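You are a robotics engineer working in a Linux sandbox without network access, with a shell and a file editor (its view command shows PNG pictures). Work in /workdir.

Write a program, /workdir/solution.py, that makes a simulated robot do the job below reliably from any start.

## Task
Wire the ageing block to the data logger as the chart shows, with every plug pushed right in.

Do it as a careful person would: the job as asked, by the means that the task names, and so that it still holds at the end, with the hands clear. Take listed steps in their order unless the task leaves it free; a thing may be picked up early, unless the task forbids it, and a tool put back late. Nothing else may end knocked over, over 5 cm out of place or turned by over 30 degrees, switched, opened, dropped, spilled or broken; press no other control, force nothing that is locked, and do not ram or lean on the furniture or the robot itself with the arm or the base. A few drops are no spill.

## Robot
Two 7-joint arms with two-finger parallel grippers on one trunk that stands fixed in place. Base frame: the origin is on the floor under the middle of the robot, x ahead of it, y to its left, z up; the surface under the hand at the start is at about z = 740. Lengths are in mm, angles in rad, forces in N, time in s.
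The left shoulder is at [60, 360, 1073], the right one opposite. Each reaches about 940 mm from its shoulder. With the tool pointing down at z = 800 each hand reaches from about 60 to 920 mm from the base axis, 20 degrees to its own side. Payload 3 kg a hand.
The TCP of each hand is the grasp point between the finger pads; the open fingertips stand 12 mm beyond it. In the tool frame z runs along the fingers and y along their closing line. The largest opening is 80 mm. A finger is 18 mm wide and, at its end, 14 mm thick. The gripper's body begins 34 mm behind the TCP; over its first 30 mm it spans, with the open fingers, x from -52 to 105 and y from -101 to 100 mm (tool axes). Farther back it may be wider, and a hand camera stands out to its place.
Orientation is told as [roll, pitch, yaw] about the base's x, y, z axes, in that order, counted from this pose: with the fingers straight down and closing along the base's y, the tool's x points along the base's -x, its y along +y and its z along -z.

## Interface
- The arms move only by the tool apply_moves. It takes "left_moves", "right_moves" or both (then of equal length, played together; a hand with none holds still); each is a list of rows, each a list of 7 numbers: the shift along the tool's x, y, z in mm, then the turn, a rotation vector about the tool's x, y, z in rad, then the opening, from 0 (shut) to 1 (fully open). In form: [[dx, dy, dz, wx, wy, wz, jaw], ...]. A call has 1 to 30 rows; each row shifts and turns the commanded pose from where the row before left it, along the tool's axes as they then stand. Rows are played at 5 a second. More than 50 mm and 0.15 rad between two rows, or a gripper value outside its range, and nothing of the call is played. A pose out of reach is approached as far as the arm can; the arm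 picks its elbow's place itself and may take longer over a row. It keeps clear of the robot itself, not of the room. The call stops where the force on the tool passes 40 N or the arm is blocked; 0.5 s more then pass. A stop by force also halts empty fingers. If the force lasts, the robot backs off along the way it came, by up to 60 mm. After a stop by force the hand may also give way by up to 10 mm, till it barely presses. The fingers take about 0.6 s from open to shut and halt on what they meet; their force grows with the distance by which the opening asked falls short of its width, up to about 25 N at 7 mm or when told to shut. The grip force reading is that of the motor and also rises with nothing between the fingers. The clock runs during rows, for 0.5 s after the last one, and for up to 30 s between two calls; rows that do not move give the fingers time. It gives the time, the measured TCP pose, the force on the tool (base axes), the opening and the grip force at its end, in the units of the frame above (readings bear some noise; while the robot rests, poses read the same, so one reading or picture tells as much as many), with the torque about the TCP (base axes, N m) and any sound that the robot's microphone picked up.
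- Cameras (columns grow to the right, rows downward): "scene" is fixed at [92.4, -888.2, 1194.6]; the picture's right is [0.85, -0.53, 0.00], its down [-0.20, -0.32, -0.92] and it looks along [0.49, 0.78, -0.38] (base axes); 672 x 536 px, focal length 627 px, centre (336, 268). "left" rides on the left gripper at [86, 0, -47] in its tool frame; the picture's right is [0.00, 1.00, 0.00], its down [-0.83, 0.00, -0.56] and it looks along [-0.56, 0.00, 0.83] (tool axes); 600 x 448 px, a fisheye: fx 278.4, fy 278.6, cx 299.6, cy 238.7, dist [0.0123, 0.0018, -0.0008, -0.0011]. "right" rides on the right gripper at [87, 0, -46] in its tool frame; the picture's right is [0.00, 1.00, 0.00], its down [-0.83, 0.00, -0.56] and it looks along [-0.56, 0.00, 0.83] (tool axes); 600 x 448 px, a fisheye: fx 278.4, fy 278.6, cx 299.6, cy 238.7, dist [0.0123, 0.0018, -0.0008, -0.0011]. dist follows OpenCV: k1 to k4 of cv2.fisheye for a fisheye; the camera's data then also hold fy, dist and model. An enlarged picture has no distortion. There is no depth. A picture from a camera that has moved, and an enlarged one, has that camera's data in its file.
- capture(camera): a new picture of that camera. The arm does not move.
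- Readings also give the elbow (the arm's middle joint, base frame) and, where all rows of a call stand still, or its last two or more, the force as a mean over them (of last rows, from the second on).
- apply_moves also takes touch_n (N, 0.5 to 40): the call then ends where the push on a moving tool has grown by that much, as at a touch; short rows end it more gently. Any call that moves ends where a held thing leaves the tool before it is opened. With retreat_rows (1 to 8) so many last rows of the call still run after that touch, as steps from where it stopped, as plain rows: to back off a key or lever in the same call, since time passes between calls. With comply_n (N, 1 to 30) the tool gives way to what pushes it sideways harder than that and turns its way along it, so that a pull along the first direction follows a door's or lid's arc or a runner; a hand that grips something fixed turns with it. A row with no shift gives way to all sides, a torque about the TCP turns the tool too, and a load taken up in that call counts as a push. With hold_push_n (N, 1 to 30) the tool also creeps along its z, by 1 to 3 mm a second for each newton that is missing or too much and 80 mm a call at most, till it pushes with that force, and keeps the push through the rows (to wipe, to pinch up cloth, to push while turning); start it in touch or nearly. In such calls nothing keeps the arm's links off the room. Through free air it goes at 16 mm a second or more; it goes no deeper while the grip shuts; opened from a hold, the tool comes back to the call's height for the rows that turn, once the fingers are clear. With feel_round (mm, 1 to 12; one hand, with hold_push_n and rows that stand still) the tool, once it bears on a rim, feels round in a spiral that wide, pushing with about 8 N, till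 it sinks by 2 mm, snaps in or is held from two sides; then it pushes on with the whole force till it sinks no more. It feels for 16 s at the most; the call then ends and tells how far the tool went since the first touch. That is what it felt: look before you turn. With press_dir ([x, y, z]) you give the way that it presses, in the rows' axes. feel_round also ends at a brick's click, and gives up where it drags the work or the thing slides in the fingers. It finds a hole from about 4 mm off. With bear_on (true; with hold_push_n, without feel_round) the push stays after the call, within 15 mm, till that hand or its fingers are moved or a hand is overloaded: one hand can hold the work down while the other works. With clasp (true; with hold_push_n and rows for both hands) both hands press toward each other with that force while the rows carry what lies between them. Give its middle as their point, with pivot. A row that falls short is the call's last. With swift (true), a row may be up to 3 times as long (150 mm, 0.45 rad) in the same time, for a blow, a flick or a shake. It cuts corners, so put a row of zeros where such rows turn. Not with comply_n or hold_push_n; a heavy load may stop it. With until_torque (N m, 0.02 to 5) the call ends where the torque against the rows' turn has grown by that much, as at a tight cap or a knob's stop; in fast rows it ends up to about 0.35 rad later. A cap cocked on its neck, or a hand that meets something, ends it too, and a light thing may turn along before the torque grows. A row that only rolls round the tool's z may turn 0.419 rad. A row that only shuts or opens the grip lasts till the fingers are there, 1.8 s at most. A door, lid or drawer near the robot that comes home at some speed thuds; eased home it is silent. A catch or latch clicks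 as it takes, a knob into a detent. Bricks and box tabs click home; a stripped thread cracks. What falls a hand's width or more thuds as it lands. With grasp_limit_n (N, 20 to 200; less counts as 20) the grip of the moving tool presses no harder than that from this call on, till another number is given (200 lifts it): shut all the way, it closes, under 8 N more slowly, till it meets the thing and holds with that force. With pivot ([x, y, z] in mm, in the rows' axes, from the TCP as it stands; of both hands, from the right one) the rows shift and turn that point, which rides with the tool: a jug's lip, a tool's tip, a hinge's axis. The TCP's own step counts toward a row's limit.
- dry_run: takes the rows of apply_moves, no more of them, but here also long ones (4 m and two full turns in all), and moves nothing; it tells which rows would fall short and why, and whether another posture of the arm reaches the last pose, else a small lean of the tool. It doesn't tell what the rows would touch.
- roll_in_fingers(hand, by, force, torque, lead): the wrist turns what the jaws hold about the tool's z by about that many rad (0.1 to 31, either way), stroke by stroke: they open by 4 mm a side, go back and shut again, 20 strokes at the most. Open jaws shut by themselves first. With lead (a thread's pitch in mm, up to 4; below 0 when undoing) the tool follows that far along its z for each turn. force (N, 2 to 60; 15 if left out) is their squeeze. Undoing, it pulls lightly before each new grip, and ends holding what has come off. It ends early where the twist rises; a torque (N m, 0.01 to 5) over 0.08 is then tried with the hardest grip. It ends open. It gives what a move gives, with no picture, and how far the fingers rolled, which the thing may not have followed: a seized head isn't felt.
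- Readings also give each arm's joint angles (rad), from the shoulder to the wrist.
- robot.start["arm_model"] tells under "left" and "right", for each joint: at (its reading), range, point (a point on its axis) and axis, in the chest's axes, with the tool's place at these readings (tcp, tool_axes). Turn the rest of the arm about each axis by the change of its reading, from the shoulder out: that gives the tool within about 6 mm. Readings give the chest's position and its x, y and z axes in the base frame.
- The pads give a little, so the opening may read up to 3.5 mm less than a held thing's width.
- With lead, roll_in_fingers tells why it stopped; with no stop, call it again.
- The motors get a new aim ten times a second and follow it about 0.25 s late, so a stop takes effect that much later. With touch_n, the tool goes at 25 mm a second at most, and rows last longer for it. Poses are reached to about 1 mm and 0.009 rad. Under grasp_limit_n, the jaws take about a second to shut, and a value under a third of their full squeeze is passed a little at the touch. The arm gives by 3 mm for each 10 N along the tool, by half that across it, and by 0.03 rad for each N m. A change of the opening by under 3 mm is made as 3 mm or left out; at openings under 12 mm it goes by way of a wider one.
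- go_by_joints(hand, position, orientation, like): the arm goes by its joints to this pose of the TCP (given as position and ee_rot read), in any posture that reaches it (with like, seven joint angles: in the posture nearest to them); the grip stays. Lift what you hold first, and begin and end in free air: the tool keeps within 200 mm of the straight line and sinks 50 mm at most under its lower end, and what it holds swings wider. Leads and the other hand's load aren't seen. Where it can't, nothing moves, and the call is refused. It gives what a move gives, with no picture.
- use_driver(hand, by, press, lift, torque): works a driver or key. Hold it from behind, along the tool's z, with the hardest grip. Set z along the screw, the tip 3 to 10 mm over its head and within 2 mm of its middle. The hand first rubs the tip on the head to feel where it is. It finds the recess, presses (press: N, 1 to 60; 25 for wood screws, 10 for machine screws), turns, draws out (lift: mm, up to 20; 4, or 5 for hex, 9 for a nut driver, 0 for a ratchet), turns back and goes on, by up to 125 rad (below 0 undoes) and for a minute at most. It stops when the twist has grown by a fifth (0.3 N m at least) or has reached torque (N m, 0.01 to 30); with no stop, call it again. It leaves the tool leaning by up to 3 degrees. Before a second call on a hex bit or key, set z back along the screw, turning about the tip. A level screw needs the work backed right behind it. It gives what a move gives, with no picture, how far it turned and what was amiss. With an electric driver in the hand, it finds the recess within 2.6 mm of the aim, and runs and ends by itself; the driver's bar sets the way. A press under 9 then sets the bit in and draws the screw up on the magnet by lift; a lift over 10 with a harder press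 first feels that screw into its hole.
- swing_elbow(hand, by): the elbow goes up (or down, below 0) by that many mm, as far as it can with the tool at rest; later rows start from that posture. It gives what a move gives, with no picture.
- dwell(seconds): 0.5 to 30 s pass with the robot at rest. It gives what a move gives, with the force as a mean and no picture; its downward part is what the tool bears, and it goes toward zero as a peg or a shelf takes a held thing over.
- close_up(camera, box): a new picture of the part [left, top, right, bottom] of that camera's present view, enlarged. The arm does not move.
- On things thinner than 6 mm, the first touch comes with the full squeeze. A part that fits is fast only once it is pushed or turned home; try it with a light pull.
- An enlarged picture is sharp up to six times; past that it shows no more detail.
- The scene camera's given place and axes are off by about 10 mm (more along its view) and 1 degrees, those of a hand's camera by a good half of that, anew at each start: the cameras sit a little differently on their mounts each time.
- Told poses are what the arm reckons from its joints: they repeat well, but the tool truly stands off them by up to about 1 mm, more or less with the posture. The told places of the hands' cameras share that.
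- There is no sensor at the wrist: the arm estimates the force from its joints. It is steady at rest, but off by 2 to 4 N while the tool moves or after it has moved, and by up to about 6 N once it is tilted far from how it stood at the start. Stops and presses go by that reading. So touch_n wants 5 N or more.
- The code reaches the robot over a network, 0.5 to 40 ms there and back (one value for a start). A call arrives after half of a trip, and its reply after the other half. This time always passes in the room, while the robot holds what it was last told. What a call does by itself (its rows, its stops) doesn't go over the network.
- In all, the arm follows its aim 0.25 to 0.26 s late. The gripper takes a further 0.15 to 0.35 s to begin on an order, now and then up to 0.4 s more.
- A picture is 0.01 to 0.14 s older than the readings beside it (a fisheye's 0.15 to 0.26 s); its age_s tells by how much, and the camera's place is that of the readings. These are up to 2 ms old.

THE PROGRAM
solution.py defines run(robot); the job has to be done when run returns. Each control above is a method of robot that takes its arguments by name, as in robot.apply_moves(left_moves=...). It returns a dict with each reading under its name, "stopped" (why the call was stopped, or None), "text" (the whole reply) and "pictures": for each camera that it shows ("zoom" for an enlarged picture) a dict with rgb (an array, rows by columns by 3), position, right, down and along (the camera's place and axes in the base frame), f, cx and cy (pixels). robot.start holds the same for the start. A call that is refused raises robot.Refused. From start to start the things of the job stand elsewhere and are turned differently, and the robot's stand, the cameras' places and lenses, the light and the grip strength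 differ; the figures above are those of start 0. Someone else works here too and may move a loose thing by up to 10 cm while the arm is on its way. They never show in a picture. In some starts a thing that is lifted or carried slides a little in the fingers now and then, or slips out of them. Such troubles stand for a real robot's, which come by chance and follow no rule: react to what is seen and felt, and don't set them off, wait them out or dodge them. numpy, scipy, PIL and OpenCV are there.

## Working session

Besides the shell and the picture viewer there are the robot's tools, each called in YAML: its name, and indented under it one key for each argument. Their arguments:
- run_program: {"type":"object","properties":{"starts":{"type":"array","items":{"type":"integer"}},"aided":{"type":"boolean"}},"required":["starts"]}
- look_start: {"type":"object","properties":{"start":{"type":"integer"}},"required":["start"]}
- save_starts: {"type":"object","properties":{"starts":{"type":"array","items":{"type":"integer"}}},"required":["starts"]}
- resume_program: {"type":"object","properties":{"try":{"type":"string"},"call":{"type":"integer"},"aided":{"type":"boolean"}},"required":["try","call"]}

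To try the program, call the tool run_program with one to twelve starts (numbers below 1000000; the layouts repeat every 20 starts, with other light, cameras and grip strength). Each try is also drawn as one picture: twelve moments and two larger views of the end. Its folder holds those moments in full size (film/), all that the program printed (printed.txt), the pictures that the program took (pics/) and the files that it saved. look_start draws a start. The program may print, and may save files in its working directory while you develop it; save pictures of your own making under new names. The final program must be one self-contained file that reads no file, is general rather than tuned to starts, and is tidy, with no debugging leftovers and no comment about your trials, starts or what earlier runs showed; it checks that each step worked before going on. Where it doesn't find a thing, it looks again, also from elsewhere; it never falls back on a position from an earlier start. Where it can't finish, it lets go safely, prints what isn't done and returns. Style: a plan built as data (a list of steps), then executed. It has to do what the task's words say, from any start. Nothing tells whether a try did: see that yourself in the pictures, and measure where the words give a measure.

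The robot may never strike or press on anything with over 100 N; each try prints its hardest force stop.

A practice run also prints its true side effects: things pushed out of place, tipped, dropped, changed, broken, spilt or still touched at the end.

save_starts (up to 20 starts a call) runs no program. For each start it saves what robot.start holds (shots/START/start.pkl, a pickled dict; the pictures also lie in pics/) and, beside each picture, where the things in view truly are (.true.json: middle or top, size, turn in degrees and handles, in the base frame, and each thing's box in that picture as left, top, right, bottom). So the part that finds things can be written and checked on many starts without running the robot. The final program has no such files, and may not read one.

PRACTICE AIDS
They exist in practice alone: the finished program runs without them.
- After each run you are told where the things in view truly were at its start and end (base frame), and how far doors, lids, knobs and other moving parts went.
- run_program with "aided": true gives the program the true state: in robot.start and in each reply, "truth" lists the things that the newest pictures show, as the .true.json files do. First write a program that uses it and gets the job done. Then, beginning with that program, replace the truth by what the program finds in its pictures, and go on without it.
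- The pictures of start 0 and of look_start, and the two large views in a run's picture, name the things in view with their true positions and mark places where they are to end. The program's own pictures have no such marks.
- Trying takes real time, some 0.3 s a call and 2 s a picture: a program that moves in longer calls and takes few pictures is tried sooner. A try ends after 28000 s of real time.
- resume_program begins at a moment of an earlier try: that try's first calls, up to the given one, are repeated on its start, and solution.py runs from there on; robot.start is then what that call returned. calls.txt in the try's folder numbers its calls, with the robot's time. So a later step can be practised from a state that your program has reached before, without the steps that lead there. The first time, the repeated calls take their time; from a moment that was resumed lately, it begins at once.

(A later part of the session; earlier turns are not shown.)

```bash
cd /workdir; cat src/a_base.py src/b_boxes.py
```

```text
"""Wire the ageing block to the data logger as the wiring chart shows.

Lengths are in mm and angles in degrees unless a name says otherwise.  A heading
is a direction on the table: 0 is straight ahead of the robot, 90 to its left.
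"""
from collections import deque
from dataclasses import dataclass, replace
from itertools import islice, product

import cv2
import numpy as np
from scipy.optimize import least_squares
from scipy.spatial.transform import Rotation

TABLE = 740.0
UP = np.array([0.0, 0.0, 1.0])

# Each lead's colour as a share of the table top's red, green and blue.
COLOURS = {"red": (0.98, 0.31, 0.28), "yellow": (1.52, 1.18, 0.32), "green": (0.29, 0.68, 0.41),
           "blue": (0.34, 0.64, 1.13), "black": (0.26, 0.25, 0.26)}

BOX_WIDTH, BOX_DEPTH, BOX_HEIGHT = 210.0, 120.0, 100.0
SOCKET_HEIGHT, SOCKET_PITCH = 45.0, 40.0

PLUG_LENGTH, PLUG_WIDTH, PLUG_HEIGHT = 34.0, 22.0, 13.0
PIN_LENGTH, RELIEF_LENGTH = 15.0, 7.0

PAD_THICKNESS = 8.45
PAD_TIP_EDGE = np.array([8.5, 0.0, 11.5])  # the pads' edge that the camera sees, tool frame


class Trouble(Exception):
    """A step did not work; the message says what was seen or felt."""


# ---------------------------------------------------------------- geometry

def ahead(heading):
    return np.array([np.cos(np.radians(heading)), np.sin(np.radians(heading)), 0.0])


def leftward(heading):
    return ahead(heading + 90.0)


def bearing(vector):
    return float(np.degrees(np.arctan2(vector[1], vector[0])))


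def wrap(angle):
    return (angle + 180.0) % 360.0 - 180.0


def at_height(point, height):
    """The point that lies `height` above the table, over `point`."""
    return np.array([point[0], point[1], TABLE + height])


def body_axes(heading, pitch=0.0):
    """Columns: forward, left and up of a thing whose nose is raised by `pitch`."""
    angles = np.stack(np.broadcast_arrays(heading, -np.asarray(pitch)), axis=-1)
    return Rotation.from_euler("ZY", angles, degrees=True).as_matrix()


def tool_axes(yaw=0.0, lean=0.0, roll=0.0):
    """Fingers down, tipped toward `yaw` by `lean` and to its left by `roll`; the camera trails behind them."""
    return Rotation.from_euler("ZXY", [yaw, roll, -lean], degrees=True).as_matrix() @ np.diag([-1.0, 1.0, -1.0])


@dataclass
class Solid:
    """A cuboid: its centre, its axes as columns and its half sizes along them."""
    centre: np.ndarray
    axes: np.ndarray
    half: np.ndarray

    @classmethod
    def spanning(cls, origin, axes, low, high):
        low, high = np.array(low, float), np.array(high, float)
        return cls(origin + axes @ (low + high) / 2, axes, (high - low) / 2)

    def corners(self, margin=0.0):
        return self.centre + np.array(list(product((-1, 1), repeat=3))) * (self.half + margin) @ self.axes.T


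def least_gap(ours, theirs):
    """The smallest gap between two sets of cuboids; negative where they overlap."""
    (centre_a, axes_a, half_a), (centre_b, axes_b, half_b) = (
        [np.array([getattr(solid, part) for solid in solids]) for part in ("centre", "axes", "half")]
        for solids in zip(*product(ours, theirs)))
    rows_a, rows_b = axes_a.transpose(0, 2, 1), axes_b.transpose(0, 2, 1)
    crossed = np.cross(rows_a[:, :, None], rows_b[:, None]).reshape(-1, 9, 3)
    lines = np.concatenate([rows_a, rows_b, crossed], axis=1)
    apart = (np.abs(lines @ (centre_a - centre_b)[..., None]) - np.abs(lines @ axes_a) @ half_a[..., None]
             - np.abs(lines @ axes_b) @ half_b[..., None])[..., 0]
    length = np.linalg.norm(lines, axis=-1)
    return float(np.where(length > 1e-3, apart / np.maximum(length, 1e-3), -np.inf).max(axis=1).min())


# ---------------------------------------------------------------- pictures

class View:
    """A picture with its camera.

    `tool` is the hand's position and axes at the time.  `mount` tells how the camera differs
    from its told data: a shift, a turn and a change of focal length.
    """

    def __init__(self, picture, tool=None, mount=np.zeros(7)):
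        self.picture, self.tool = picture, tool
        self.rgb = picture["rgb"]
        told = np.array([picture[name] for name in ("right", "down", "along")], float)
        self.position = np.array(picture["position"], float) + mount[:3] @ told
        self.axes = Rotation.from_rotvec(mount[3:6]).as_matrix() @ told
        self.axes[:2] *= 1.0 + mount[6]
        self.focal = np.array([picture["f"], picture.get("fy", picture["f"])])
        self.centre = np.array([picture["cx"], picture["cy"]]) - 0.5
        self.bend = [*picture["dist"][::-1], 1.0] if picture.get("model") == "fisheye" else None

    def remounted(self, mount):
        return View(self.picture, self.tool, mount)

    def project(self, points):
        local = (np.asarray(points, float) - self.position) @ self.axes.T
        if self.bend is None:
            gain = 1.0 / np.maximum(local[..., 2], 1e-3)
        else:
            radius = np.hypot(local[..., 0], local[..., 1]) + 1e-9
            angle = np.arctan2(radius, local[..., 2])
            gain = angle * np.polyval(self.bend, angle ** 2) / radius
        return self.centre + self.focal * local[..., :2] * gain[..., None]

    def shows(self, points):
        """Which points fall inside the picture."""
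        pixels = self.project(points)
        inside = ((pixels > 1) & (pixels < np.array(self.rgb.shape[1::-1]) - 2)).all(-1)
        return inside & (np.linalg.norm((pixels - self.centre) / self.focal, axis=-1) < 1.03
                         if self.bend else True)

    def sample(self, points, image=None):
        """The picture, or an image made from it, at a two-dimensional array of points."""
        image = self.rgb if image is None else image
        return cv2.remap(image.astype(np.float32), self.project(points).astype(np.float32), None, cv2.INTER_LINEAR)

    def covered(self, solids):
        """An image that is 1 where the cuboids stand."""
        image, shares = np.zeros(self.rgb.shape[:2], np.uint8), np.linspace(0, 1, 7)[:, None, None, None]
        for solid in solids:
            corners = solid.corners(2.0)
            points = shares * corners[:, None] + (1 - shares) * corners
            if ((points - self.position) @ self.axes[2]).min() > 0:
                cv2.fillConvexPoly(image, cv2.convexHull(np.int32(self.project(points).reshape(-1, 2))), 1)
        return image

    def miss(self, point, pixel):
        """How far, in mm across the line of sight, `point` is from where it was seen."""
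        distance = np.linalg.norm(np.asarray(point) - self.position, axis=-1)
        return (self.project(point) - pixel) / self.focal * distance[..., None]


def grid(middle, across, down, width, height, scale):
    """The points of a flat rectangle, `scale` of them to the mm, as rows by columns."""
    columns, rows = (
        (np.arange(count) - (count - 1) / 2) / scale
        for count in (round(width * scale), round(height * scale)))
    return middle + columns[None, :, None] * across + rows[:, None, None] * down


def grey(image):
    return image.mean(axis=-1, dtype=np.float32)


def best_match(image, template):
    """(score, offset): where `template` fits best, in pixels from the image's middle."""
    checks = np.indices(image.shape).sum(axis=0) % 2  # keeps blank areas from scoring by chance
    scores = cv2.matchTemplate(image + checks.astype(np.float32), template, cv2.TM_CCOEFF_NORMED)
    _, score, _, (column, row) = cv2.minMaxLoc(scores)
    if not (0 < row < scores.shape[0] - 1 and 0 < column < scores.shape[1] - 1):
        return 0.0, np.zeros(2)
    peak = [index + vertex(*line) for index, line in (
        (column, scores[row, column - 1:column + 2]), (row, scores[row - 1:row + 2, column]))]
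    return score, peak - (np.array(scores.shape[::-1]) - 1) / 2


def vertex(before, peak, after):
    """Where a parabola through three samples peaks, counted from the middle one."""
    return 0.5 * (before - after) / np.minimum(before - 2 * peak + after, -1e-9)


def spot(view, point, across, down, template, scale, reach):
    """(score, point): where a flat pattern is, on its plane and within `reach` of `point`."""
    width, height = np.array(template.shape[::-1]) / scale + 2 * reach
    image = grey(view.sample(grid(point, across, down, width, height, scale)))
    score, (right, below) = best_match(image, template)
    return score, point + (right * across + below * down) / scale


def sweep(view, pattern, scale, planes, margins):
    """(score, point, heading): the plane, of (point, heading, down) ones, that shows `pattern` best."""
    best = (0.0, None, 0.0)
    for point, heading, down in planes:
        score, seen = spot(view, point, -leftward(heading), down, pattern, scale, np.array(margins))
        if score > best[0]:
            best = (score, seen, heading)
    return best


def shrunk(image, factor):
    return cv2.resize(image.astype(np.float32), None, fx=factor, fy=factor, interpolation=cv2.INTER_AREA)


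# ---------------------------------------------------------------- the two boxes

FACE_SCALE = 3.0    # pixels to the mm in patterns of a box's face
SWEEP_SCALE = 0.7   # the same while searching for a box
LABEL_RISE = 25.0   # from a socket up to the middle of its label
FACE_RISE = 12.0    # and to the middle of the strip that holds both


def socket_pattern(shades):
    """One pitch of a socket row; `shades` are the greys of face, plate and holes."""
    points = grid(np.zeros(2), np.array([1, 0]), np.array([0, 1]), SOCKET_PITCH, 28, 4 * FACE_SCALE)
    side, rise = np.abs(points[..., 0]), np.abs(points[..., 1])
    face, plate, hole = shades
    image = np.select([np.hypot(side - 5.5, rise) < 2.8, (side < 16) & (rise < 11)], [hole, plate], face)
    return cv2.GaussianBlur(shrunk(image, 0.25), (0, 0), 0.4 * FACE_SCALE)


@dataclass
class Box:
    """The ageing block or the logger; `middle` is its third socket, `heading` points into it."""
    name: str
    sockets: str
    shades: tuple
    clutter: float = 0.0            # height of the things on its lid
    middle: np.ndarray = None
    heading: float = 0.0
    face: np.ndarray = None         # how its sockets and labels look

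    def socket(self, label):
        return self.middle + (2 - self.sockets.index(label)) * SOCKET_PITCH * leftward(self.heading)

    def seat(self, label, colour=None, gap=0.0):
        """A plug on a socket's axis, its body `gap` from the face."""
        return Plug(colour, self.socket(label) - (PLUG_LENGTH / 2 + gap) * ahead(self.heading), self.heading)

    @property
    def centre(self):
        return self.middle + BOX_DEPTH / 2 * ahead(self.heading)

    def placed(self, x, y, heading, height=TABLE + SOCKET_HEIGHT):
        return replace(self, middle=np.array([x, y, height]), heading=heading)

    def stroke(self, hand, side, left, length):
        """(start, end) of the shut fingers' stroke against a wall's top.

        The stroke goes `side` degrees to the left of the box's heading and passes `left` of its centre.
        """
        way = self.heading + side
        if side % 180:      # edgewise, as the gap between the boxes is narrow
            back, angles = BOX_WIDTH / 2 + 11.5, (self.heading - 90 * hand.side, 0.0, 10.0 * hand.side)
        else:
            back, angles = BOX_DEPTH / 2 + 18, (self.heading, 12.0, 0.0)
        start = Pose(at_height(self.centre + left * leftward(way) - back * ahead(way), 86 if side == 180 else 94), *angles)
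        return start, start.shifted((length + 9) * ahead(way) + 0.2 * length * (side == 0) * UP)

    def pushed(self, side, left, length):
        """Where a short stroke leaves it."""
        turn = -length * left / (left ** 2 + (135.0 if side % 180 else 90.0) ** 2)
        centre, heading = self.centre + (length + turn * left) * ahead(self.heading + side), self.heading + np.degrees(turn)
        return self.placed(*(centre - BOX_DEPTH / 2 * ahead(heading))[:2], heading)

    def solids(self):
        """The casing, and the things on its lid, which stand back from its edges."""
        foot, axes, side = at_height(self.middle, 0), body_axes(self.heading), BOX_WIDTH / 2
        return [Solid.spanning(foot, axes, (0, -side, 0), (BOX_DEPTH, side, BOX_HEIGHT)),
                Solid.spanning(foot, axes, (30, 8 - side, 0), (BOX_DEPTH - 10, side - 8, BOX_HEIGHT + self.clutter))]

    def learn_face(self, view):
        self.face = grey(view.sample(grid(self.middle + FACE_RISE * UP, -leftward(self.heading), -UP,
                                          5 * SOCKET_PITCH, 52, FACE_SCALE)))

    def label_pattern(self, label):
        cell = np.hsplit(self.face, 5)[self.sockets.index(label)]
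        margin = round(5 * FACE_SCALE)
        return cell[:round(26 * FACE_SCALE), margin:-margin]

    def marks(self):
        """(socket, rise, pattern) for everything on the face that can be spotted."""
        plate = socket_pattern(self.shades)
        for label in self.sockets:
            yield label, 0.0, plate
            if self.face is not None:
                yield label, LABEL_RISE, self.label_pattern(label)


def sightings(box, view, reach):
    """(socket, rise, pixel) for each plate and label that the picture shows clearly."""
    found = []
    for label, rise, pattern in box.marks():
        point = box.socket(label) + rise * UP
        if view.shows(point):
            score, seen = spot(view, point, -leftward(box.heading), -UP, pattern, FACE_SCALE, reach)
            if score > 0.8:
                found.append((label, rise, view.project(seen)))
    return found


def mark_misses(box, view, seen):
    points = np.array([box.socket(label) + rise * UP for label, rise, _ in seen])
    return view.miss(points, np.array([pixel for *_, pixel in seen]))


def refine_box(box, view, reaches=(9.0, 4.0), least=4):
    """The box as this picture shows it, near where it is thought to be; None if it isn't there."""
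    for reach in reaches:
        seen = sightings(box, view, reach)
        if len(seen) < least:
            return None
        guess = np.array([*box.middle[:2], box.heading, TABLE + SOCKET_HEIGHT])

        def misses(values):
            return np.r_[mark_misses(box.placed(*values), view, seen).ravel(),
                         (values - guess) * [0.02, 0.02, 0.12, 0.1]]

        box = box.placed(*least_squares(misses, guess, loss="soft_l1", f_scale=0.3).x)
    agree = np.linalg.norm(mark_misses(box, view, seen), axis=1) < 0.8
    return box if agree.sum() >= max(least, 0.7 * len(seen)) else None


def search_box(box, view):
    """The box, wherever on the bench this picture shows it; None if it doesn't."""
    pattern, rise = (np.tile(socket_pattern(box.shades), 5), 0.0) if box.face is None else (box.face, FACE_RISE)
    pattern = shrunk(pattern, SWEEP_SCALE / FACE_SCALE)
    point, heading = at_height((660, 0), SOCKET_HEIGHT + rise), 0.0
    for depths, turns, breadth in ((range(-240, 241, 12), range(-36, 37, 6), 350),
                                   (range(-16, 17, 4), range(-6, 7, 2), 15)):
        planes = [(point + [depth, 0, 0], heading + turn, -UP) for depth, turn in product(depths, turns)]
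        _, point, heading = sweep(view, pattern, SWEEP_SCALE, planes, (breadth, 12))
        if point is None:
            return None
    return refine_box(box.placed(*point[:2], heading, point[2] - rise), view, least=5 if box.face is None else 4)


# ---------------------------------------------------------------- the hand cameras

def pad_corners(view, opening):
    """(point, pixel) for the outer tip corner of each finger pad; None if they don't stand out."""
    position, axes = view.tool
    scale, found = 4.0, []
    for side in (-1, 1):
        pattern = np.ones((16 * 4, 9 * 4), np.float32)
        pattern[4 * 4:, :5 * 4] = 0
        corner = position + axes @ (PAD_TIP_EDGE + [0, side * (opening / 2 + PAD_THICKNESS), 0])
        outward, down = side * axes[:, 1], -axes[:, 2]
        to_middle = 4 * down - 0.5 * outward
        score, seen = spot(view, corner + to_middle, outward, down,
                           cv2.GaussianBlur(pattern, (0, 0), 1.5), scale, 32)
        shown = grey(view.sample(grid(seen, outward, down, 9, 16, scale)))
        if score < 0.8 or np.median(shown[pattern == 0]) > 0.6 * np.median(shown[pattern == 1]):
            return None
        found.append((corner, view.project(seen - to_middle)))
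    return found


def fit_mount(pad_view, pads, face_views, boxes):
    """(mount, boxes, error): the camera's seat that explains both the pads and the socket rows.

    `face_views` holds (view, sightings of each box).
    """
    def unpack(values):
        places = values[7:].reshape(-1, 3)
        return values[:7], [box.placed(*place) for box, place in zip(boxes, places)]

    def misses(values):
        mount, placed = unpack(values)
        parts = [3.0 * pad_view.remounted(mount).miss(*map(np.array, zip(*pads))).ravel(),
                 mount * np.repeat([0.01, 10.0, 5.0], [3, 3, 1])]
        for view, seen in face_views:
            parts += [mark_misses(box, view.remounted(mount), marks).ravel()
                      for box, marks in zip(placed, seen) if marks]
        return np.concatenate(parts)

    guess = np.concatenate([np.zeros(7), *[[*box.middle[:2], box.heading] for box in boxes]])
    result = least_squares(misses, guess, x_scale="jac")
    return *unpack(result.x), float(np.sqrt(np.mean(result.fun ** 2)))
```

```bash
cd /workdir; cat src/c_chart.py src/d_leads.py
```

```text
# ---------------------------------------------------------------- the chart

CHART_WIDTH, CHART_HEIGHT, CHART_RISE, CHART_TILT = 420.0, 300.0, 251.0, 20.0
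CHART_ROWS = -54.0 + 43.4 * np.arange(5)    # down from the board's middle
SWATCH_SIDE, GLYPH_SIDE = 107.0, 155.0      # to either side of it


@dataclass
class Chart:
    middle: np.ndarray
    heading: float

    @property
    def axes(self):
        return body_axes(self.heading, -CHART_TILT)

    def patch(self, view, left, down, width, height):
        _, across, up = self.axes.T
        return view.sample(grid(self.middle + left * across - down * up, -across, -up, width, height, 2.0))

    def solids(self):
        """The board and its foot."""
        board = np.array([3.0, CHART_WIDTH / 2, CHART_HEIGHT / 2])
        return [Solid(self.middle, self.axes, board),
                Solid.spanning(at_height(self.middle, 0), body_axes(self.heading), (-88, -125, 0), (74, 125, 10))]


def find_chart(view, near):
    """The chart that stands within some 15 cm of `near`; None if the picture doesn't show it."""
    points = grid(np.zeros(2), np.array([1, 0]), np.array([0, 1]), CHART_WIDTH, CHART_HEIGHT, 1.0)
    side = np.abs(points[..., 0])
    off_row = np.abs(points[..., 1, None] - CHART_ROWS).min(axis=-1)
    ink = np.select([points[..., 1] < -111, (np.abs(side - SWATCH_SIDE) < 15) & (off_row < 9),
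                     (np.abs(side - 70) < 24) & (off_row < 3), (np.abs(side - GLYPH_SIDE) < 12) & (off_row < 15),
                     (side < 38) & (off_row < 8)], [80, 100, 100, 60, 55], 0)
    point, heading = at_height(near, CHART_RISE), 0.0
    for depths, turns, margins, scale in ((range(-150, 151, 15), range(-24, 25, 8), (200, 30), 0.2),
                                          (range(-16, 17, 4), range(-6, 7, 2), (20, 20), 0.5)):
        planes = [(point + [depth, 0, 0], heading + turn, -body_axes(heading + turn, -CHART_TILT)[:, 2])
                  for depth, turn in product(depths, turns)]
        score, point, heading = sweep(view, shrunk(-ink, scale), scale, planes, margins)
        if point is None:
            return None
    return Chart(point, heading) if score > 0.5 else None


def glyph(image):
    """The character in the middle of a grey picture, brought to a standard size."""
    ink = np.abs(image - np.median(image))
    count, parts, boxes, _ = cv2.connectedComponentsWithStats(np.uint8(ink > 0.45 * np.percentile(ink, 99)))
    if count < 2:
        return np.zeros(32 * 32)
    left, top, width, height, _ = boxes[1 + boxes[1:, 4].argmax()]
    gain = 26.0 / height
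    shift = [[gain, 0, 15.5 - gain * (left + (width - 1) / 2)], [0, gain, 15.5 - gain * (top + (height - 1) / 2)]]
    shape = cv2.GaussianBlur(cv2.warpAffine(ink, np.array(shift), (32, 32)), (0, 0), 1.0).ravel()
    return (shape - shape.mean()) / (shape.std() * 32)


def pair_off(likeness, names, least):
    """One name for each row of `likeness`; None unless each is that row's own clear best."""
    best = likeness.argmax(axis=1)
    if len(set(best)) < len(names) or likeness.max(axis=1).min() < least:
        return None
    return [names[index] for index in best]


def read_chart(chart, view, boxes):
    """{colour: (cell, channel)}; the characters are read by comparing them with the boxes' labels."""
    swatches = [np.median(chart.patch(view, SWATCH_SIDE, down, 20, 10), axis=(0, 1))
                / np.median(chart.patch(view, SWATCH_SIDE, down + 21, 20, 10), axis=(0, 1)) for down in CHART_ROWS]
    seen, known = (np.array(shades) / np.linalg.norm(shades, axis=1, keepdims=True)
                   for shades in (swatches, list(COLOURS.values())))
    columns = [pair_off(seen @ known.T, list(COLOURS), 0.95)]
    for box, left in zip(boxes, (GLYPH_SIDE, -GLYPH_SIDE)):
        seen = np.array([glyph(grey(chart.patch(view, left, down, 56, 43))) for down in CHART_ROWS])
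        known = np.array([glyph(box.label_pattern(label)) for label in box.sockets])
        columns.append(pair_off(seen @ known.T, box.sockets, 0.7))
    if None in columns:
        return None
    return {colour: (cell, channel) for colour, cell, channel in zip(*columns)}


# ---------------------------------------------------------------- plugs and cords

PLUG_HALF = np.array([PLUG_LENGTH, PLUG_WIDTH, PLUG_HEIGHT]) / 2
PLUG_ROUNDING = 1.2

# Points along a cuboid's twelve edges, as (edge direction, the two faces that meet, share of the way).
EDGE_WAYS, EDGE_SIDES, EDGE_SHARES = map(np.array, zip(*[
    (np.eye(3)[axis], np.insert(sides, axis, 0.0), share)
    for axis, count in enumerate((8, 8, 3)) for sides in product((-1.0, 1.0), repeat=2)
    for share in (np.arange(count) + 0.5) / count * 2 - 1]))


@dataclass
class Plug:
    """`centre` is the middle of the body; the pins point along `heading`."""
    colour: str
    centre: np.ndarray
    heading: float
    pitch: float = 0.0
    on_side: bool = False

    @property
    def axes(self):
        return body_axes(self.heading, self.pitch)

    @property
    def half(self):
        return PLUG_HALF[[0, 2, 1]] if self.on_side else PLUG_HALF

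    def lying(self, on_side=False):
        """The plug at the same place on the table, flat or on its side."""
        plug = replace(self, on_side=on_side)
        return replace(plug, centre=at_height(self.centre, plug.half[2]))

    def point(self, forward):
        return self.centre + forward * self.axes[:, 0]

    def solid(self):
        front, back = PLUG_LENGTH / 2 + PIN_LENGTH, PLUG_LENGTH / 2 + RELIEF_LENGTH
        return Solid.spanning(self.centre, self.axes, (-back, *-self.half[1:]), (front, *self.half[1:]))


def likeness(shades, colour):
    """From 0 to 1: how much each pixel, given as a share of the table's, looks like a lead's colour."""
    level = grey(shades)
    tint = shades - level[..., None]
    if colour == "black":
        strength = np.linalg.norm(tint, axis=-1) / (level + 0.1)
        return np.clip(-np.log(level + 1e-3) / np.log(4.0), 0, 1) * np.clip(1.3 - 3.0 * strength, 0, 1)
    wanted = np.array(COLOURS[colour], np.float32) - np.mean(COLOURS[colour], dtype=np.float32)
    along = tint @ wanted / (wanted @ wanted)
    astray = np.linalg.norm(tint - along[..., None] * wanted, axis=-1) / np.linalg.norm(wanted)
    return np.clip(1.25 * (along - 1.5 * np.maximum(astray - 0.2 * along, 0)), 0, 1)


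def outline_contrast(view, image, centres, axes, half, step):
    """For many places of a plug's body: how much `image` falls off across its outline."""
    inner = half - PLUG_ROUNDING
    points = (EDGE_SIDES + EDGE_SHARES[:, None] * EDGE_WAYS) * inner
    rays = points - np.einsum("nji,nj->ni", axes, view.position - centres)[:, None]
    outward = np.cross(EDGE_WAYS, rays)
    breadth = np.linalg.norm(outward, axis=-1, keepdims=True) + 1e-9
    outward *= np.sign((outward * EDGE_SIDES).sum(axis=-1, keepdims=True)) / breadth
    on_outline = (rays * EDGE_SIDES + EDGE_WAYS).prod(axis=-1) < 0
    weights = on_outline * breadth[..., 0] * (EDGE_WAYS @ (inner / [8, 8, 3]))
    inside, outside = (
        view.sample(centres[:, None] + (points + (PLUG_ROUNDING + off) * outward) @ axes.transpose(0, 2, 1), image)
        for off in (-step, step))
    return ((inside - outside) * weights).sum(axis=1) / weights.sum(axis=1)


def fit_plug(view, image, guess, spread, stiffness=0.01):
    """(plug, contrast): the place near `guess` whose outline fits a likeness image best.

    `spread` tells how far off the guess may be: forward, left, up, in heading and in pitch.
    """
    spread, random = np.array(spread, float), np.random.default_rng(0)
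    tries = random.uniform(-1.5, 1.5, (1500, 5))
    for step in (2.5, 2.0, 1.5, 1.0, 0.8, 0.7, 0.7):
        changes = tries * spread
        centres = guess.centre + changes[:, :3] @ guess.axes.T
        angles = changes[:, 3:] + [guess.heading, guess.pitch]
        contrast = outline_contrast(view, image, centres, body_axes(*angles.T), guess.half, step)
        order = np.argsort(stiffness * (tries[:, spread > 0] ** 2).sum(axis=1) - contrast)
        best = tries[order[:25]]
        tries = np.r_[best, np.tile(best, (15, 1)) + 0.6 * (random.permutation(best, axis=0)[random.integers(25, size=375)]
                                                            - best[random.integers(25, size=375)])]
    first = order[0]
    plug = replace(guess, centre=centres[first], heading=wrap(angles[first, 0]), pitch=angles[first, 1])
    return plug, float(contrast[first])


def fit_lying(view, image, guess, spread, stiffness=0.01):
    """The same for a plug on the table, which may lie flat or on its side."""
    flat, upright = (fit_plug(view, image, guess.lying(on_side), spread, stiffness) for on_side in (False, True))
    return flat if flat[1] > 0.9 * upright[1] else upright


def reshaped(mask, *steps):
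    """A mask after closing (size above 0) or opening (below 0) it with squares, step by step."""
    mask = np.pad(np.uint8(mask), 50)
    for size in steps:
        mask = cv2.morphologyEx(mask, cv2.MORPH_CLOSE if size > 0 else cv2.MORPH_OPEN, np.ones([abs(size)] * 2))
    return mask[50:-50, 50:-50] > 0


def flat_grid(middle, width, scale):
    return grid(middle, np.array([1, 0, 0]), np.array([0, 1, 0]), width, width, scale)


def table_shade(view):
    """The colour of the table top in a picture that looks down on it."""
    points = flat_grid(at_height(view.position + [100, 0, 0], 0), 400, 0.2)
    colours = view.sample(points)[view.shows(points)]
    low, high = np.percentile(grey(colours), (55, 85))
    return np.median(colours[(grey(colours) >= low) & (grey(colours) <= high)], axis=0)


class TableMap:
    """The table as one picture shows it, laid out flat at a pixel to the mm."""

    def __init__(self, view, shade, solids, reach):
        self.view = view
        self.points = flat_grid(at_height(view.position, 3.0), 2 * reach, 1)
        self.shades = view.rgb.astype(np.float32) / shade
        self.flat = view.sample(self.points, self.shades)
        shown = view.shows(self.points)
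        self.hidden = hidden = shown & (view.sample(self.points, view.covered(solids)) > 0)
        level = grey(self.flat)
        lit = cv2.blur(cv2.morphologyEx(level, cv2.MORPH_CLOSE, np.ones((45, 45))), (15, 15))
        self.tinted = np.linalg.norm(cv2.blur(self.flat - level[..., None], (3, 3)), axis=-1) > 0.12
        plain = shown & ~self.tinted & (level > 0.42) & (level < 1.5) & (level > 0.6 * lit)
        self.top = reshaped(plain | hidden, 11, -41, 91) & shown & ~hidden
        self.bare = self.top & plain
        self.empty = self.bare | shown & ~hidden & ~self.top    # bare, or beyond the edge

    def at(self, layer, points):
        """A layer's values under some points; zero off the map."""
        pixels = np.round(np.asarray(points)[..., 1::-1] - self.points[0, 0, 1::-1]).astype(int)
        inside = ((pixels >= 0) & (pixels < len(layer))).all(axis=-1)
        return layer[tuple(np.moveaxis(np.clip(pixels, 0, len(layer) - 1), -1, 0))] * inside

    def plugs(self, colour):
        """The plugs of one colour that lie in view."""
        image = likeness(self.shades, colour)
        flat = likeness(self.flat, colour)
        patch = reshaped((flat > 0.5) & self.top, 5)
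        found = []
        for _ in range(6):
            _, deepest, _, (column, row) = cv2.minMaxLoc(cv2.distanceTransform(np.uint8(patch), cv2.DIST_L2, 5))
            if deepest < 5.5:
                break
            guess = Plug(colour, at_height(self.points[row, column], PLUG_HEIGHT / 2), 0.0)
            plug, contrast = fit_lying(self.view, image, guess, (9, 9, 0, 62, 0), stiffness=0.0)
            ends = [self.tail(image, replace(plug, heading=plug.heading + turn)) for turn in (0, 180)]
            if contrast > 0.15 and max(ends) > 0.5 and self.stands_alone(flat, plug):
                found.append(replace(plug, heading=wrap(plug.heading + 180 * np.argmax(ends))))
            patch &= ~self.behind([Solid(place.centre, place.axes, place.half) for place in (guess, plug)])
        return found

    def stands_alone(self, flat, plug):
        """Whether table surrounds a plug, and not more of its colour, as in a tangle or a dark gap."""
        body, near, far = (self.behind([Solid(plug.centre, plug.axes, plug.half + [margin, margin, 0])])
                           for margin in (0, 2, 9))
        ring = far & ~near & ~self.hidden
        return (ring.sum() > 0.5 * (far & ~near).sum() and self.top[ring].mean() > 0.7
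                and flat[ring].mean() < 0.6 * flat[body].mean())

    def shadows(self, points):
        """Where points above the table appear on the map."""
        eye = self.view.position
        return eye + (points - eye) * (self.points[0, 0, 2] - eye[2]) / (points - eye)[..., 2:]

    def behind(self, solids):
        """The part of the map that some cuboids hide."""
        mask = np.zeros(self.top.shape, np.uint8)
        for solid in solids:
            pixels = np.round(self.shadows(solid.corners(1.5)) - self.points[0, 0])[:, :2]
            cv2.fillConvexPoly(mask, cv2.convexHull(np.int32(pixels)), 1)
        return mask > 0

    def taken_by(self, plug):
        """The part of the map that a plug hides or shades."""
        body = plug.solid()
        return self.behind([body]) | self.behind([replace(body, half=body.half + [9, 9, 0])]) & ~self.tinted

    def outside(self, layer, middle, heading, length, width):
        """The area, in square mm, of a rectangle that a layer does not cover."""
        points = grid(middle, ahead(heading), leftward(heading), length, width, 0.5)
        return 4 * int((self.at(layer, points) == 0).sum())

    def tail(self, image, plug):
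        """How clearly the dark sleeve and then the cord leave the plug's back."""
        forward, left, _ = plug.axes.T
        sleeve = self.view.sample(grid(plug.point(-21.5), forward, left, 3, 3, 1), grey(self.shades)).mean()
        cord = self.view.sample(grid(plug.point(-32), forward, left, 12, 9, 1), image).max(axis=0).mean()
        return (cord + np.clip(1.3 - 1.5 * sleeve, 0, 1)) / 2

    def cord(self, plug):
        """(point, heading toward the plug) every 6 mm along its cord, as far as it can be followed."""
        image = cv2.blur(likeness(self.flat, plug.colour) * self.top, (3, 3))
        point, heading, course, lost = self.shadows(plug.point(-26)), plug.heading, [], 0
        turns, steps = np.arange(-40, 41, 4), np.arange(3, 19, 3)[:, None]
        while len(course) < 75 and lost < 4:
            ways = np.array([ahead(heading + turn) for turn in turns])
            evidence = self.at(image, point - steps * ways[:, None]) @ np.linspace(1.5, 0.5, 6) / 6
            best = np.argmax(evidence - 0.002 * np.abs(turns))
            point, heading = point - 6 * ways[best], heading + turns[best]
            lost = lost + 1 if evidence[best] < 0.2 else 0
            course.append((at_height(point, 2.0), heading))
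        return course[:len(course) - lost]

    def under(self, course):
        """The part of the map that a cord hides."""
        return self.behind([Solid(point, body_axes(heading), np.array([5, 2.5, 2])) for point, heading in course])
```

```bash
cd /workdir; cat src/e_hand.py src/f_bench.py
```

```text
# ---------------------------------------------------------------- the hands

FULL_OPENING = 80.0
ARM_SPAN = 700.0        # shoulder to wrist, a little short of stretched
WRIST_BACK = 207.0      # from the TCP
WRIST_MIDDLE, WRIST_TURN = 43.0, 142.0
ROW_TURN = 8.0
FELL_SHORT = "it fell short"
BEARING_DEPTH = 15.0    # the commanded pose lies this far beyond a hand that bears on something
HOME_JOINTS = [-2.25, 1.37, 2.08, 2.7, -1.03, 1.6, 0.5]     # rad; from here the arm gets all over the bench

# The gripper as cuboids in the tool frame: palm, front box, camera and wrist.
HAND_PARTS = [((-21, -103, -118), (21, 103, -37)), ((-53, -18, -88), (-21, 18, -42)),
              ((21, -18, -90), (113, 18, -52)), ((-55, -55, -330), (55, 55, -118))]


@dataclass
class Pose:
    position: np.ndarray
    yaw: float = 0.0
    lean: float = 0.0
    roll: float = 0.0

    @property
    def angles(self):
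        return np.array([self.yaw, self.lean, self.roll])

    @property
    def axes(self):
        return tool_axes(*self.angles)

    def shifted(self, shift):
        return replace(self, position=self.position + shift)

    def backed(self, distance):
        return self.shifted(-distance * self.axes[:, 2])

    def at(self, height):
        return replace(self, position=at_height(self.position, height))

    def steps_to(self, goal, stride, turn=ROW_TURN):
        """Evenly spaced poses up to `goal`, itself included."""
        way, turns = goal.position - self.position, goal.angles - self.angles
        count = int(np.ceil(max(np.linalg.norm(way) / stride, np.abs(turns).sum() / turn, 1e-6)))
        return [Pose(self.position + way * part, *self.angles + turns * part) for part in np.arange(1, count + 1) / count]

    def solids(self, opening):
        """The room that the gripper takes up at this pose."""
        tips, knuckles = opening / 2 + 14, opening / 2 + 27
        parts = HAND_PARTS + [((-9, -tips, -5), (9, tips, 12)), ((-11, -knuckles, -37), (11, knuckles, -14))]
        axes = self.axes
        return [Solid.spanning(self.position, axes, low, high) for low, high in parts]


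class Hand:
    """One arm with its gripper and camera."""

    def __init__(self, robot, name):
        self.robot, self.name = robot, name
        self.side = 1.0 if name == "left" else -1.0
        self.shoulder = np.array([60.0, 360.0 * self.side, 1073.0])
        self.mount = np.zeros(7)
        self.shade = None       # the table's colour to this camera
        self.opening = FULL_OPENING
        self.reply = robot.start
        self.aim = self.tool
        self.yaw = 0.0
        camera, (position, axes) = View(robot.start["pictures"][name]), self.tool
        self.tool_from_camera = camera.axes @ (position - camera.position), camera.axes @ axes

    def reading(self, name):
        return np.array(self.reply[f"{self.name}_{name}"], float)

    @property
    def tool(self):
        turn = Rotation.from_euler("xyz", self.reading("ee_rot")).as_matrix()
        return self.reading("position"), turn @ tool_axes()

    @property
    def width(self):
        return float(self.reading("gripper_width"))

    @property
    def pose(self):
        position, axes = self.aim
        yaw, roll, dip = Rotation.from_matrix(axes @ tool_axes()).as_euler("ZXY", degrees=True)
        return Pose(position, self.yaw + wrap(yaw - self.yaw), -dip, roll)

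    @property
    def home(self):
        return Pose(at_height((370, 470 * self.side), 280))

    def fitted(self, pose):
        """The pose with the yaw that the wrist can take; None if it is out of the arm's reach."""
        along = pose.axes[:, 2]
        way = pose.position - WRIST_BACK * along - self.shoulder
        span = np.hypot(way @ along, np.linalg.norm(np.cross(way, along)) - 88)
        middle = bearing(way) - WRIST_MIDDLE * self.side
        turn = wrap(pose.yaw - middle)
        return replace(pose, yaw=middle + turn) if 215 < span < ARM_SPAN and abs(turn) < WRIST_TURN else None

    def solids(self, pose, opening):
        """The room that the gripper and the forearm take up at a pose."""
        wrist = pose.position - WRIST_BACK * pose.axes[:, 2]
        return pose.solids(opening) + [Solid.spanning(wrist, body_axes(bearing(self.shoulder - wrist), 10),
                                                      (0, -75, -60), (350, 75, 70))]

    def rows(self, poses):
        (position, axes), rows = self.aim, []
        for pose in poses:
            turn = Rotation.from_matrix(axes.T @ pose.axes).as_rotvec()
            rows.append([*map(float, [*axes.T @ (pose.position - position), *turn]), self.opening / FULL_OPENING])
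            position, axes = pose.position, pose.axes
        return {f"{self.name}_moves": rows}

    def path(self, stations, *strides):
        legs = zip([self.pose, *stations], stations)
        return [pose for here, there in legs for pose in here.steps_to(there, *strides)]

    def manages(self, stations):
        """Whether the arm could go through the poses from where it is."""
        return "every row is in reach" in self.robot.dry_run(**self.rows(self.path(stations, 1000, 80)))["text"]

    def feel(self, *stations, stride=40.0, opening=None, settle=0, **options):
        """Go through the poses; returns why the arm stopped early, or None."""
        if opening is not None:
            self.opening = float(opening)
        poses = self.path(stations, stride) + [stations[-1]] * settle
        for first in range(0, len(poses), 30):
            batch = poses[first:first + 30]
            self.reply = self.robot.apply_moves(**self.rows(batch), **options)
            position, axes = self.tool
            self.yaw = min(batch[::-1], key=lambda pose: np.linalg.norm(pose.position - position)
                           + 100 * np.linalg.norm(pose.axes - axes)).yaw
            lag, twist = batch[-1].position - position, Rotation.from_matrix(axes.T @ batch[-1].axes).as_rotvec()
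            if self.reply["stopped"] or np.linalg.norm(lag) > 15 or np.linalg.norm(twist) > 0.1:
                self.aim = position, axes
                return self.reply["stopped"] or FELL_SHORT
            self.aim = position + lag / 2, axes @ Rotation.from_rotvec(twist / 2).as_matrix()
        return None

    def move(self, *stations, **options):
        stopped = self.feel(*stations, **options)
        if stopped:
            raise Trouble(f"the {self.name} arm stopped: {stopped}")

    def change_posture(self, joints, pose):
        """Go by the joints to a pose, in the posture nearest to `joints`."""
        turn = Rotation.from_matrix(pose.axes @ tool_axes()).as_euler("xyz")
        try:
            self.reply = self.robot.go_by_joints(hand=self.name, position=pose.position.tolist(),
                                                 orientation=turn.tolist(), like=list(joints))
            self.aim, self.yaw = self.tool, pose.yaw
        except self.robot.Refused as refusal:
            print(f"the {self.name} arm keeps its posture: {refusal}")

    def unwind(self):
        """At home: take up the usual posture again."""
        if np.abs(self.reading("joint angles") - HOME_JOINTS).max() > 1.0:
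            self.change_posture(HOME_JOINTS, self.home)

    def unlock(self):
        """Bend the elbow again if it has gone straight; rows cannot do that."""
        joints, inward = self.reading("joint angles"), ahead(bearing(self.shoulder - self.tool[0]))
        if joints[3] < 0.55:
            self.change_posture([*joints[:3].tolist(), 1.0, *joints[4:].tolist()],
                                replace(self.pose, position=self.tool[0] + 35 * inward + 15 * UP))

    def feel_for_hole(self, way):
        """Press lightly along `way` and feel round till what is held sinks in."""
        self.reply = self.robot.apply_moves(**self.rows([self.pose] * 2), hold_push_n=10, feel_round=12,
                                            press_dir=(way @ self.aim[1]).tolist())
        self.aim = self.tool

    def bear_down(self, force):
        """Press on what the fingers touch, and keep pressing while the other hand works."""
        self.reply = self.robot.apply_moves(**self.rows([self.pose] * 8), hold_push_n=force, bear_on=True,
                                            press_dir=(-UP @ self.aim[1]).tolist())
        position, axes = self.tool
        self.aim = position - BEARING_DEPTH * UP, axes

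    def heard(self, sound):
        return sound in self.reply.get("heard", "")

    def set_opening(self, opening):
        self.move(self.pose, opening=opening, settle=4)

    def fingers(self):
        position, axes = self.tool
        return [Solid(position + axes @ [0, side * (self.width / 2 + 14), -14], axes, np.array([11, 15, 26]))
                for side in (-1, 1)]

    def look(self, box=None):
        """A picture from the hand's camera, or an enlarged one of the part `box` of it."""
        if box is None:
            picture = self.robot.capture(camera=self.name)["pictures"][self.name]
        else:
            picture = self.robot.close_up(camera=self.name, box=box)["pictures"]["zoom"]
        camera = View(picture)
        offset, turn = self.tool_from_camera
        return View(picture, (camera.position + offset @ camera.axes, camera.axes.T @ turn), self.mount)


# ---------------------------------------------------------------- the bench

SAFE_HEIGHT = 165.0     # the fingers pass over both boxes

# (x, y on the hand's own side, lean) from which a camera may see its dark pads against the light table.
PAD_PLACES = [(480, 310, -35), (440, 380, -35), (520, 260, -42), (460, 480, -25), (540, 420, -35), (420, 240, -40)]


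class Bench:
    """What is known about the bench, and the skills that work on it."""

    def __init__(self, robot):
        self.hands = {name: Hand(robot, name) for name in ("left", "right")}
        self.block = Box("ageing block", "ABCDE", (160, 105, 30), clutter=21.0)
        self.logger = Box("data logger", "12345", (60, 160, 25))
        self.chart = None
        self.wiring = {}        # colour: (cell, channel)
        self.plugged = {}       # socket: colour
        self.lying = {}         # colour: its loose plugs, where they were last seen
        self.logger_start = None
        self.pad_places = deque(PAD_PLACES)
        self.refusal = robot.Refused

    @property
    def boxes(self):
        return self.block, self.logger

    @property
    def clock(self):
        return max(hand.reply["time_s"] for hand in self.hands.values())

    def box_of(self, socket):
        return self.block if socket in self.block.sockets else self.logger

    def seat(self, socket, colour=None, gap=0.0):
        return self.box_of(socket).seat(socket, colour, gap)

    def remember(self, box):
        box = box.placed(*box.middle[:2], box.heading)
        if box.name == self.block.name:
            self.block = box
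            return
        if self.logger_start and np.linalg.norm(box.centre - self.logger.centre) > 35:
            self.logger_start = box     # farther than a nudge takes it: someone has given it a new place
        self.logger = box

    # ------------------------------------------------------------ getting about

    def obstacles(self):
        solids = [solid for thing in (*self.boxes, self.chart)
                  if thing is not None and thing.middle is not None for solid in thing.solids()]
        return solids + [self.seat(socket, colour).solid() for socket, colour in self.plugged.items()]

    def clearance(self, poses, opening):
        obstacles = self.obstacles()
        return min(least_gap(pose.solids(opening), obstacles) for pose in poses) if obstacles else np.inf

    def route(self, hand, goal):
        """The stations to `goal`: straight if that is clear, else over the top of everything."""
        here = hand.pose
        raised = [pose.at(max(pose.position[2] - TABLE, SAFE_HEIGHT)) for pose in (here, goal)]
        drawn_back = [pose.shifted([-100, 0, 0]) for pose in raised]
        routes = [[goal], [*raised, goal], [raised[0], *drawn_back, raised[1], goal]]
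        enough = min(15.0, self.clearance([here, goal], FULL_OPENING) - 0.5)
        margins = (self.clearance(hand.path(route, 20), FULL_OPENING) for route in routes)
        return next((route for route, margin in zip(routes, margins) if margin >= enough), routes[-1])

    def other(self, hand):
        return self.hands["right" if hand.name == "left" else "left"]

    def park(self, hand):
        if np.linalg.norm(hand.pose.position - hand.home.position) > 20:
            if hand.feel(*self.route(hand, hand.home)) == FELL_SHORT:
                hand.feel(hand.pose.at(260))
                hand.change_posture(HOME_JOINTS, hand.home)
            if np.linalg.norm(hand.pose.position - hand.home.position) > 20:
                raise Trouble(f"the {hand.name} arm did not get home: {hand.reply['stopped'] or FELL_SHORT}")
            hand.unwind()

    def travel(self, hand, goal, **options):
        self.park(self.other(hand))
        hand.move(*self.route(hand, goal), **options)

    def manages(self, hand, first, *rest):
        """Whether a hand could travel to a pose and go on through others."""
        self.park(self.other(hand))
        return hand.manages([*self.route(hand, first), *rest])

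    def look_from(self, hand, pose, box=None, **options):
        self.travel(hand, pose, settle=2, **options)
        return hand.look(box)

    def facing(self, box):
        """A pose from which the camera sees a box's whole face, clear of the fingers."""
        return Pose(at_height(box.middle - 115 * ahead(box.heading), 150), box.heading, 28)

    # ------------------------------------------------------------ the survey

    def find_boxes(self, hand, boxes):
        for x, y, height in ((420, 0, 210), (380, 80, 250), (380, -120, 250), (500, 0, 270), (500, -200, 220)):
            view = self.look_from(hand, Pose(at_height((x, y), height), 0, 32))
            found = [search_box(box, view) for box in boxes]
            if None not in found:
                for box in found:
                    self.remember(box)
                return view
        raise Trouble(f"the {' or the '.join(box.name for box in boxes)} was not found")

    def find_pads(self, hand):
        for _ in range(len(self.pad_places)):
            x, y, lean = self.pad_places[0]
            self.pad_places.rotate(-1)
            view = self.look_from(hand, Pose(at_height((x, y * hand.side), 260), 0, lean), opening=FULL_OPENING)
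            pads = pad_corners(view, hand.width)
            if pads:
                mount, _, _ = fit_mount(view, pads, [], [])
                if np.linalg.norm(mount[:3]) < 45 and np.linalg.norm(mount[3:6]) < np.radians(3):
                    hand.mount = mount
                    return view, pads
        raise Trouble(f"the {hand.name} camera does not show the finger pads")

    def calibrate(self, name):
        """Work out how a hand's camera sits, from its own pads and from both socket rows."""
        hand = self.hands[name]
        pad_view, pads = self.find_pads(hand)
        hand.shade = table_shade(pad_view)
        views = [self.find_boxes(hand, self.boxes)]
        between = (self.block.middle + self.logger.middle) / 2
        poses = [Pose(at_height(between - [50, 0, 0], 190), -25 * hand.side, 8), *map(self.facing, self.boxes)]
        views += [self.look_from(hand, pose) for pose in poses]
        boxes = [replace(box, face=None) for box in self.boxes]
        for reach in (12.0, 4.0):
            views = [view.remounted(hand.mount) for view in views]
            seen = [(view, [sightings(box, view, reach) for box in boxes]) for view in views]
            hand.mount, boxes, error = fit_mount(pad_view, pads, seen, boxes)
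        if error > 0.8:
            raise Trouble(f"the {name} camera's pictures disagree by {error:.1f} mm")
        for box, view in zip(boxes, views[-2:]):
            view = view.remounted(hand.mount)
            box = refine_box(box, view, least=5)
            if box is None:
                raise Trouble("a socket row was not where it had just been seen")
            box.learn_face(view)
            self.remember(box)
        self.logger_start = self.logger_start or self.logger

    def study_chart(self):
        hand = self.hands["right"]
        near = (self.block.centre + self.logger.centre) / 2 + [220, 0, 0]
        for back, side, height in ((470, 0, 310), (520, -80, 290), (420, 80, 340)):
            stand = at_height((max(near[0] - back, 400), near[1] + side), height)
            view = self.look_from(hand, Pose(stand, 0, 55), box=[130, 100, 470, 354])
            self.chart = find_chart(view, near)
            self.wiring = self.chart and read_chart(self.chart, view, self.boxes)
            if self.wiring:
                print("chart:", ", ".join(f"{cell}-{colour}-{channel}" for colour, (cell, channel) in self.wiring.items()))
                return
        raise Trouble("the chart could not be read")

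    def note_boxes(self, view, wanted):
        """Bring the boxes' places up to date from a picture; returns the wanted one as seen, or None."""
        found = refine_box(wanted, view) or search_box(wanted, view)
        if found:
            self.remember(found)
        return found

    def relocate(self, hand, box):
        if not self.note_boxes(self.look_from(hand, self.facing(box)), box):
            self.find_boxes(hand, [box])

    def overhead(self, hand, point, height):
        """A pose from which the hand's camera looks down on a point from `height`; None if there is none."""
        for back in (0.2, 0.45, 0.7, 1.0):
            pose = Pose(np.zeros(3), 0.0, np.degrees(np.arctan(back)) - 26)
            pose = pose.shifted(at_height(point, height) - [back * height, 0, 0] - pose.axes @ [87, 0, -46])
            if hand.fitted(pose) and self.clearance([pose], FULL_OPENING) > 20 and self.manages(hand, pose):
                return pose
        return None

    def hand_for(self, point):
        return self.hands["left" if point[1] > 0 else "right"]

    def map_round(self, point):
        """A map of the table round a point; None if no camera gets there."""
        hand = self.hand_for(point)
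        pose = self.overhead(hand, point, 300.0)
        if pose is None:
            return None
        view = self.look_from(hand, pose, opening=FULL_OPENING)
        return TableMap(view, hand.shade, self.obstacles() + hand.fingers(), 380)

    @property
    def forecourt(self):
        """The middle of the free table in front of the boxes."""
        return (self.block.middle + self.logger.middle) / 2 - [130, 0, 0]

    def lookouts(self):
        """Points to look down on, which between them cover the table."""
        return [self.forecourt + [forward, left, 0] for forward, left in (
            (100, 370), (100, -370), (0, 0), (300, 330), (300, -330), (-40, 200), (-40, -200), (100, 560), (100, -560))]

    def survey_leads(self):
        for point in self.lookouts():
            table = self.map_round(point)
            for colour in self.wiring if table else ():
                plugs = table.plugs(colour)
                if len(plugs) > len(self.lying.get(colour, ())):
                    self.lying[colour] = plugs
            if self.lying.keys() == self.wiring.keys():
                return

    def find_plugs(self, colour):
        """(map, plugs): a lead's loose plugs, seen from close above; there may be none."""
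        points = [plug.centre for plug in self.lying.get(colour, ())] + self.lookouts()
        for _ in range(len(points) + 6):
            table = self.map_round(points.pop(0)) if points else None
            plugs = table.plugs(colour) if table else []
            near = [plug for plug in plugs if np.linalg.norm((plug.centre - table.view.position)[:2]) < 260]
            if near:
                self.lying[colour] = plugs
                return table, near
            points[:0] = [plug.centre for plug in plugs[:1]]
        return None, []
```

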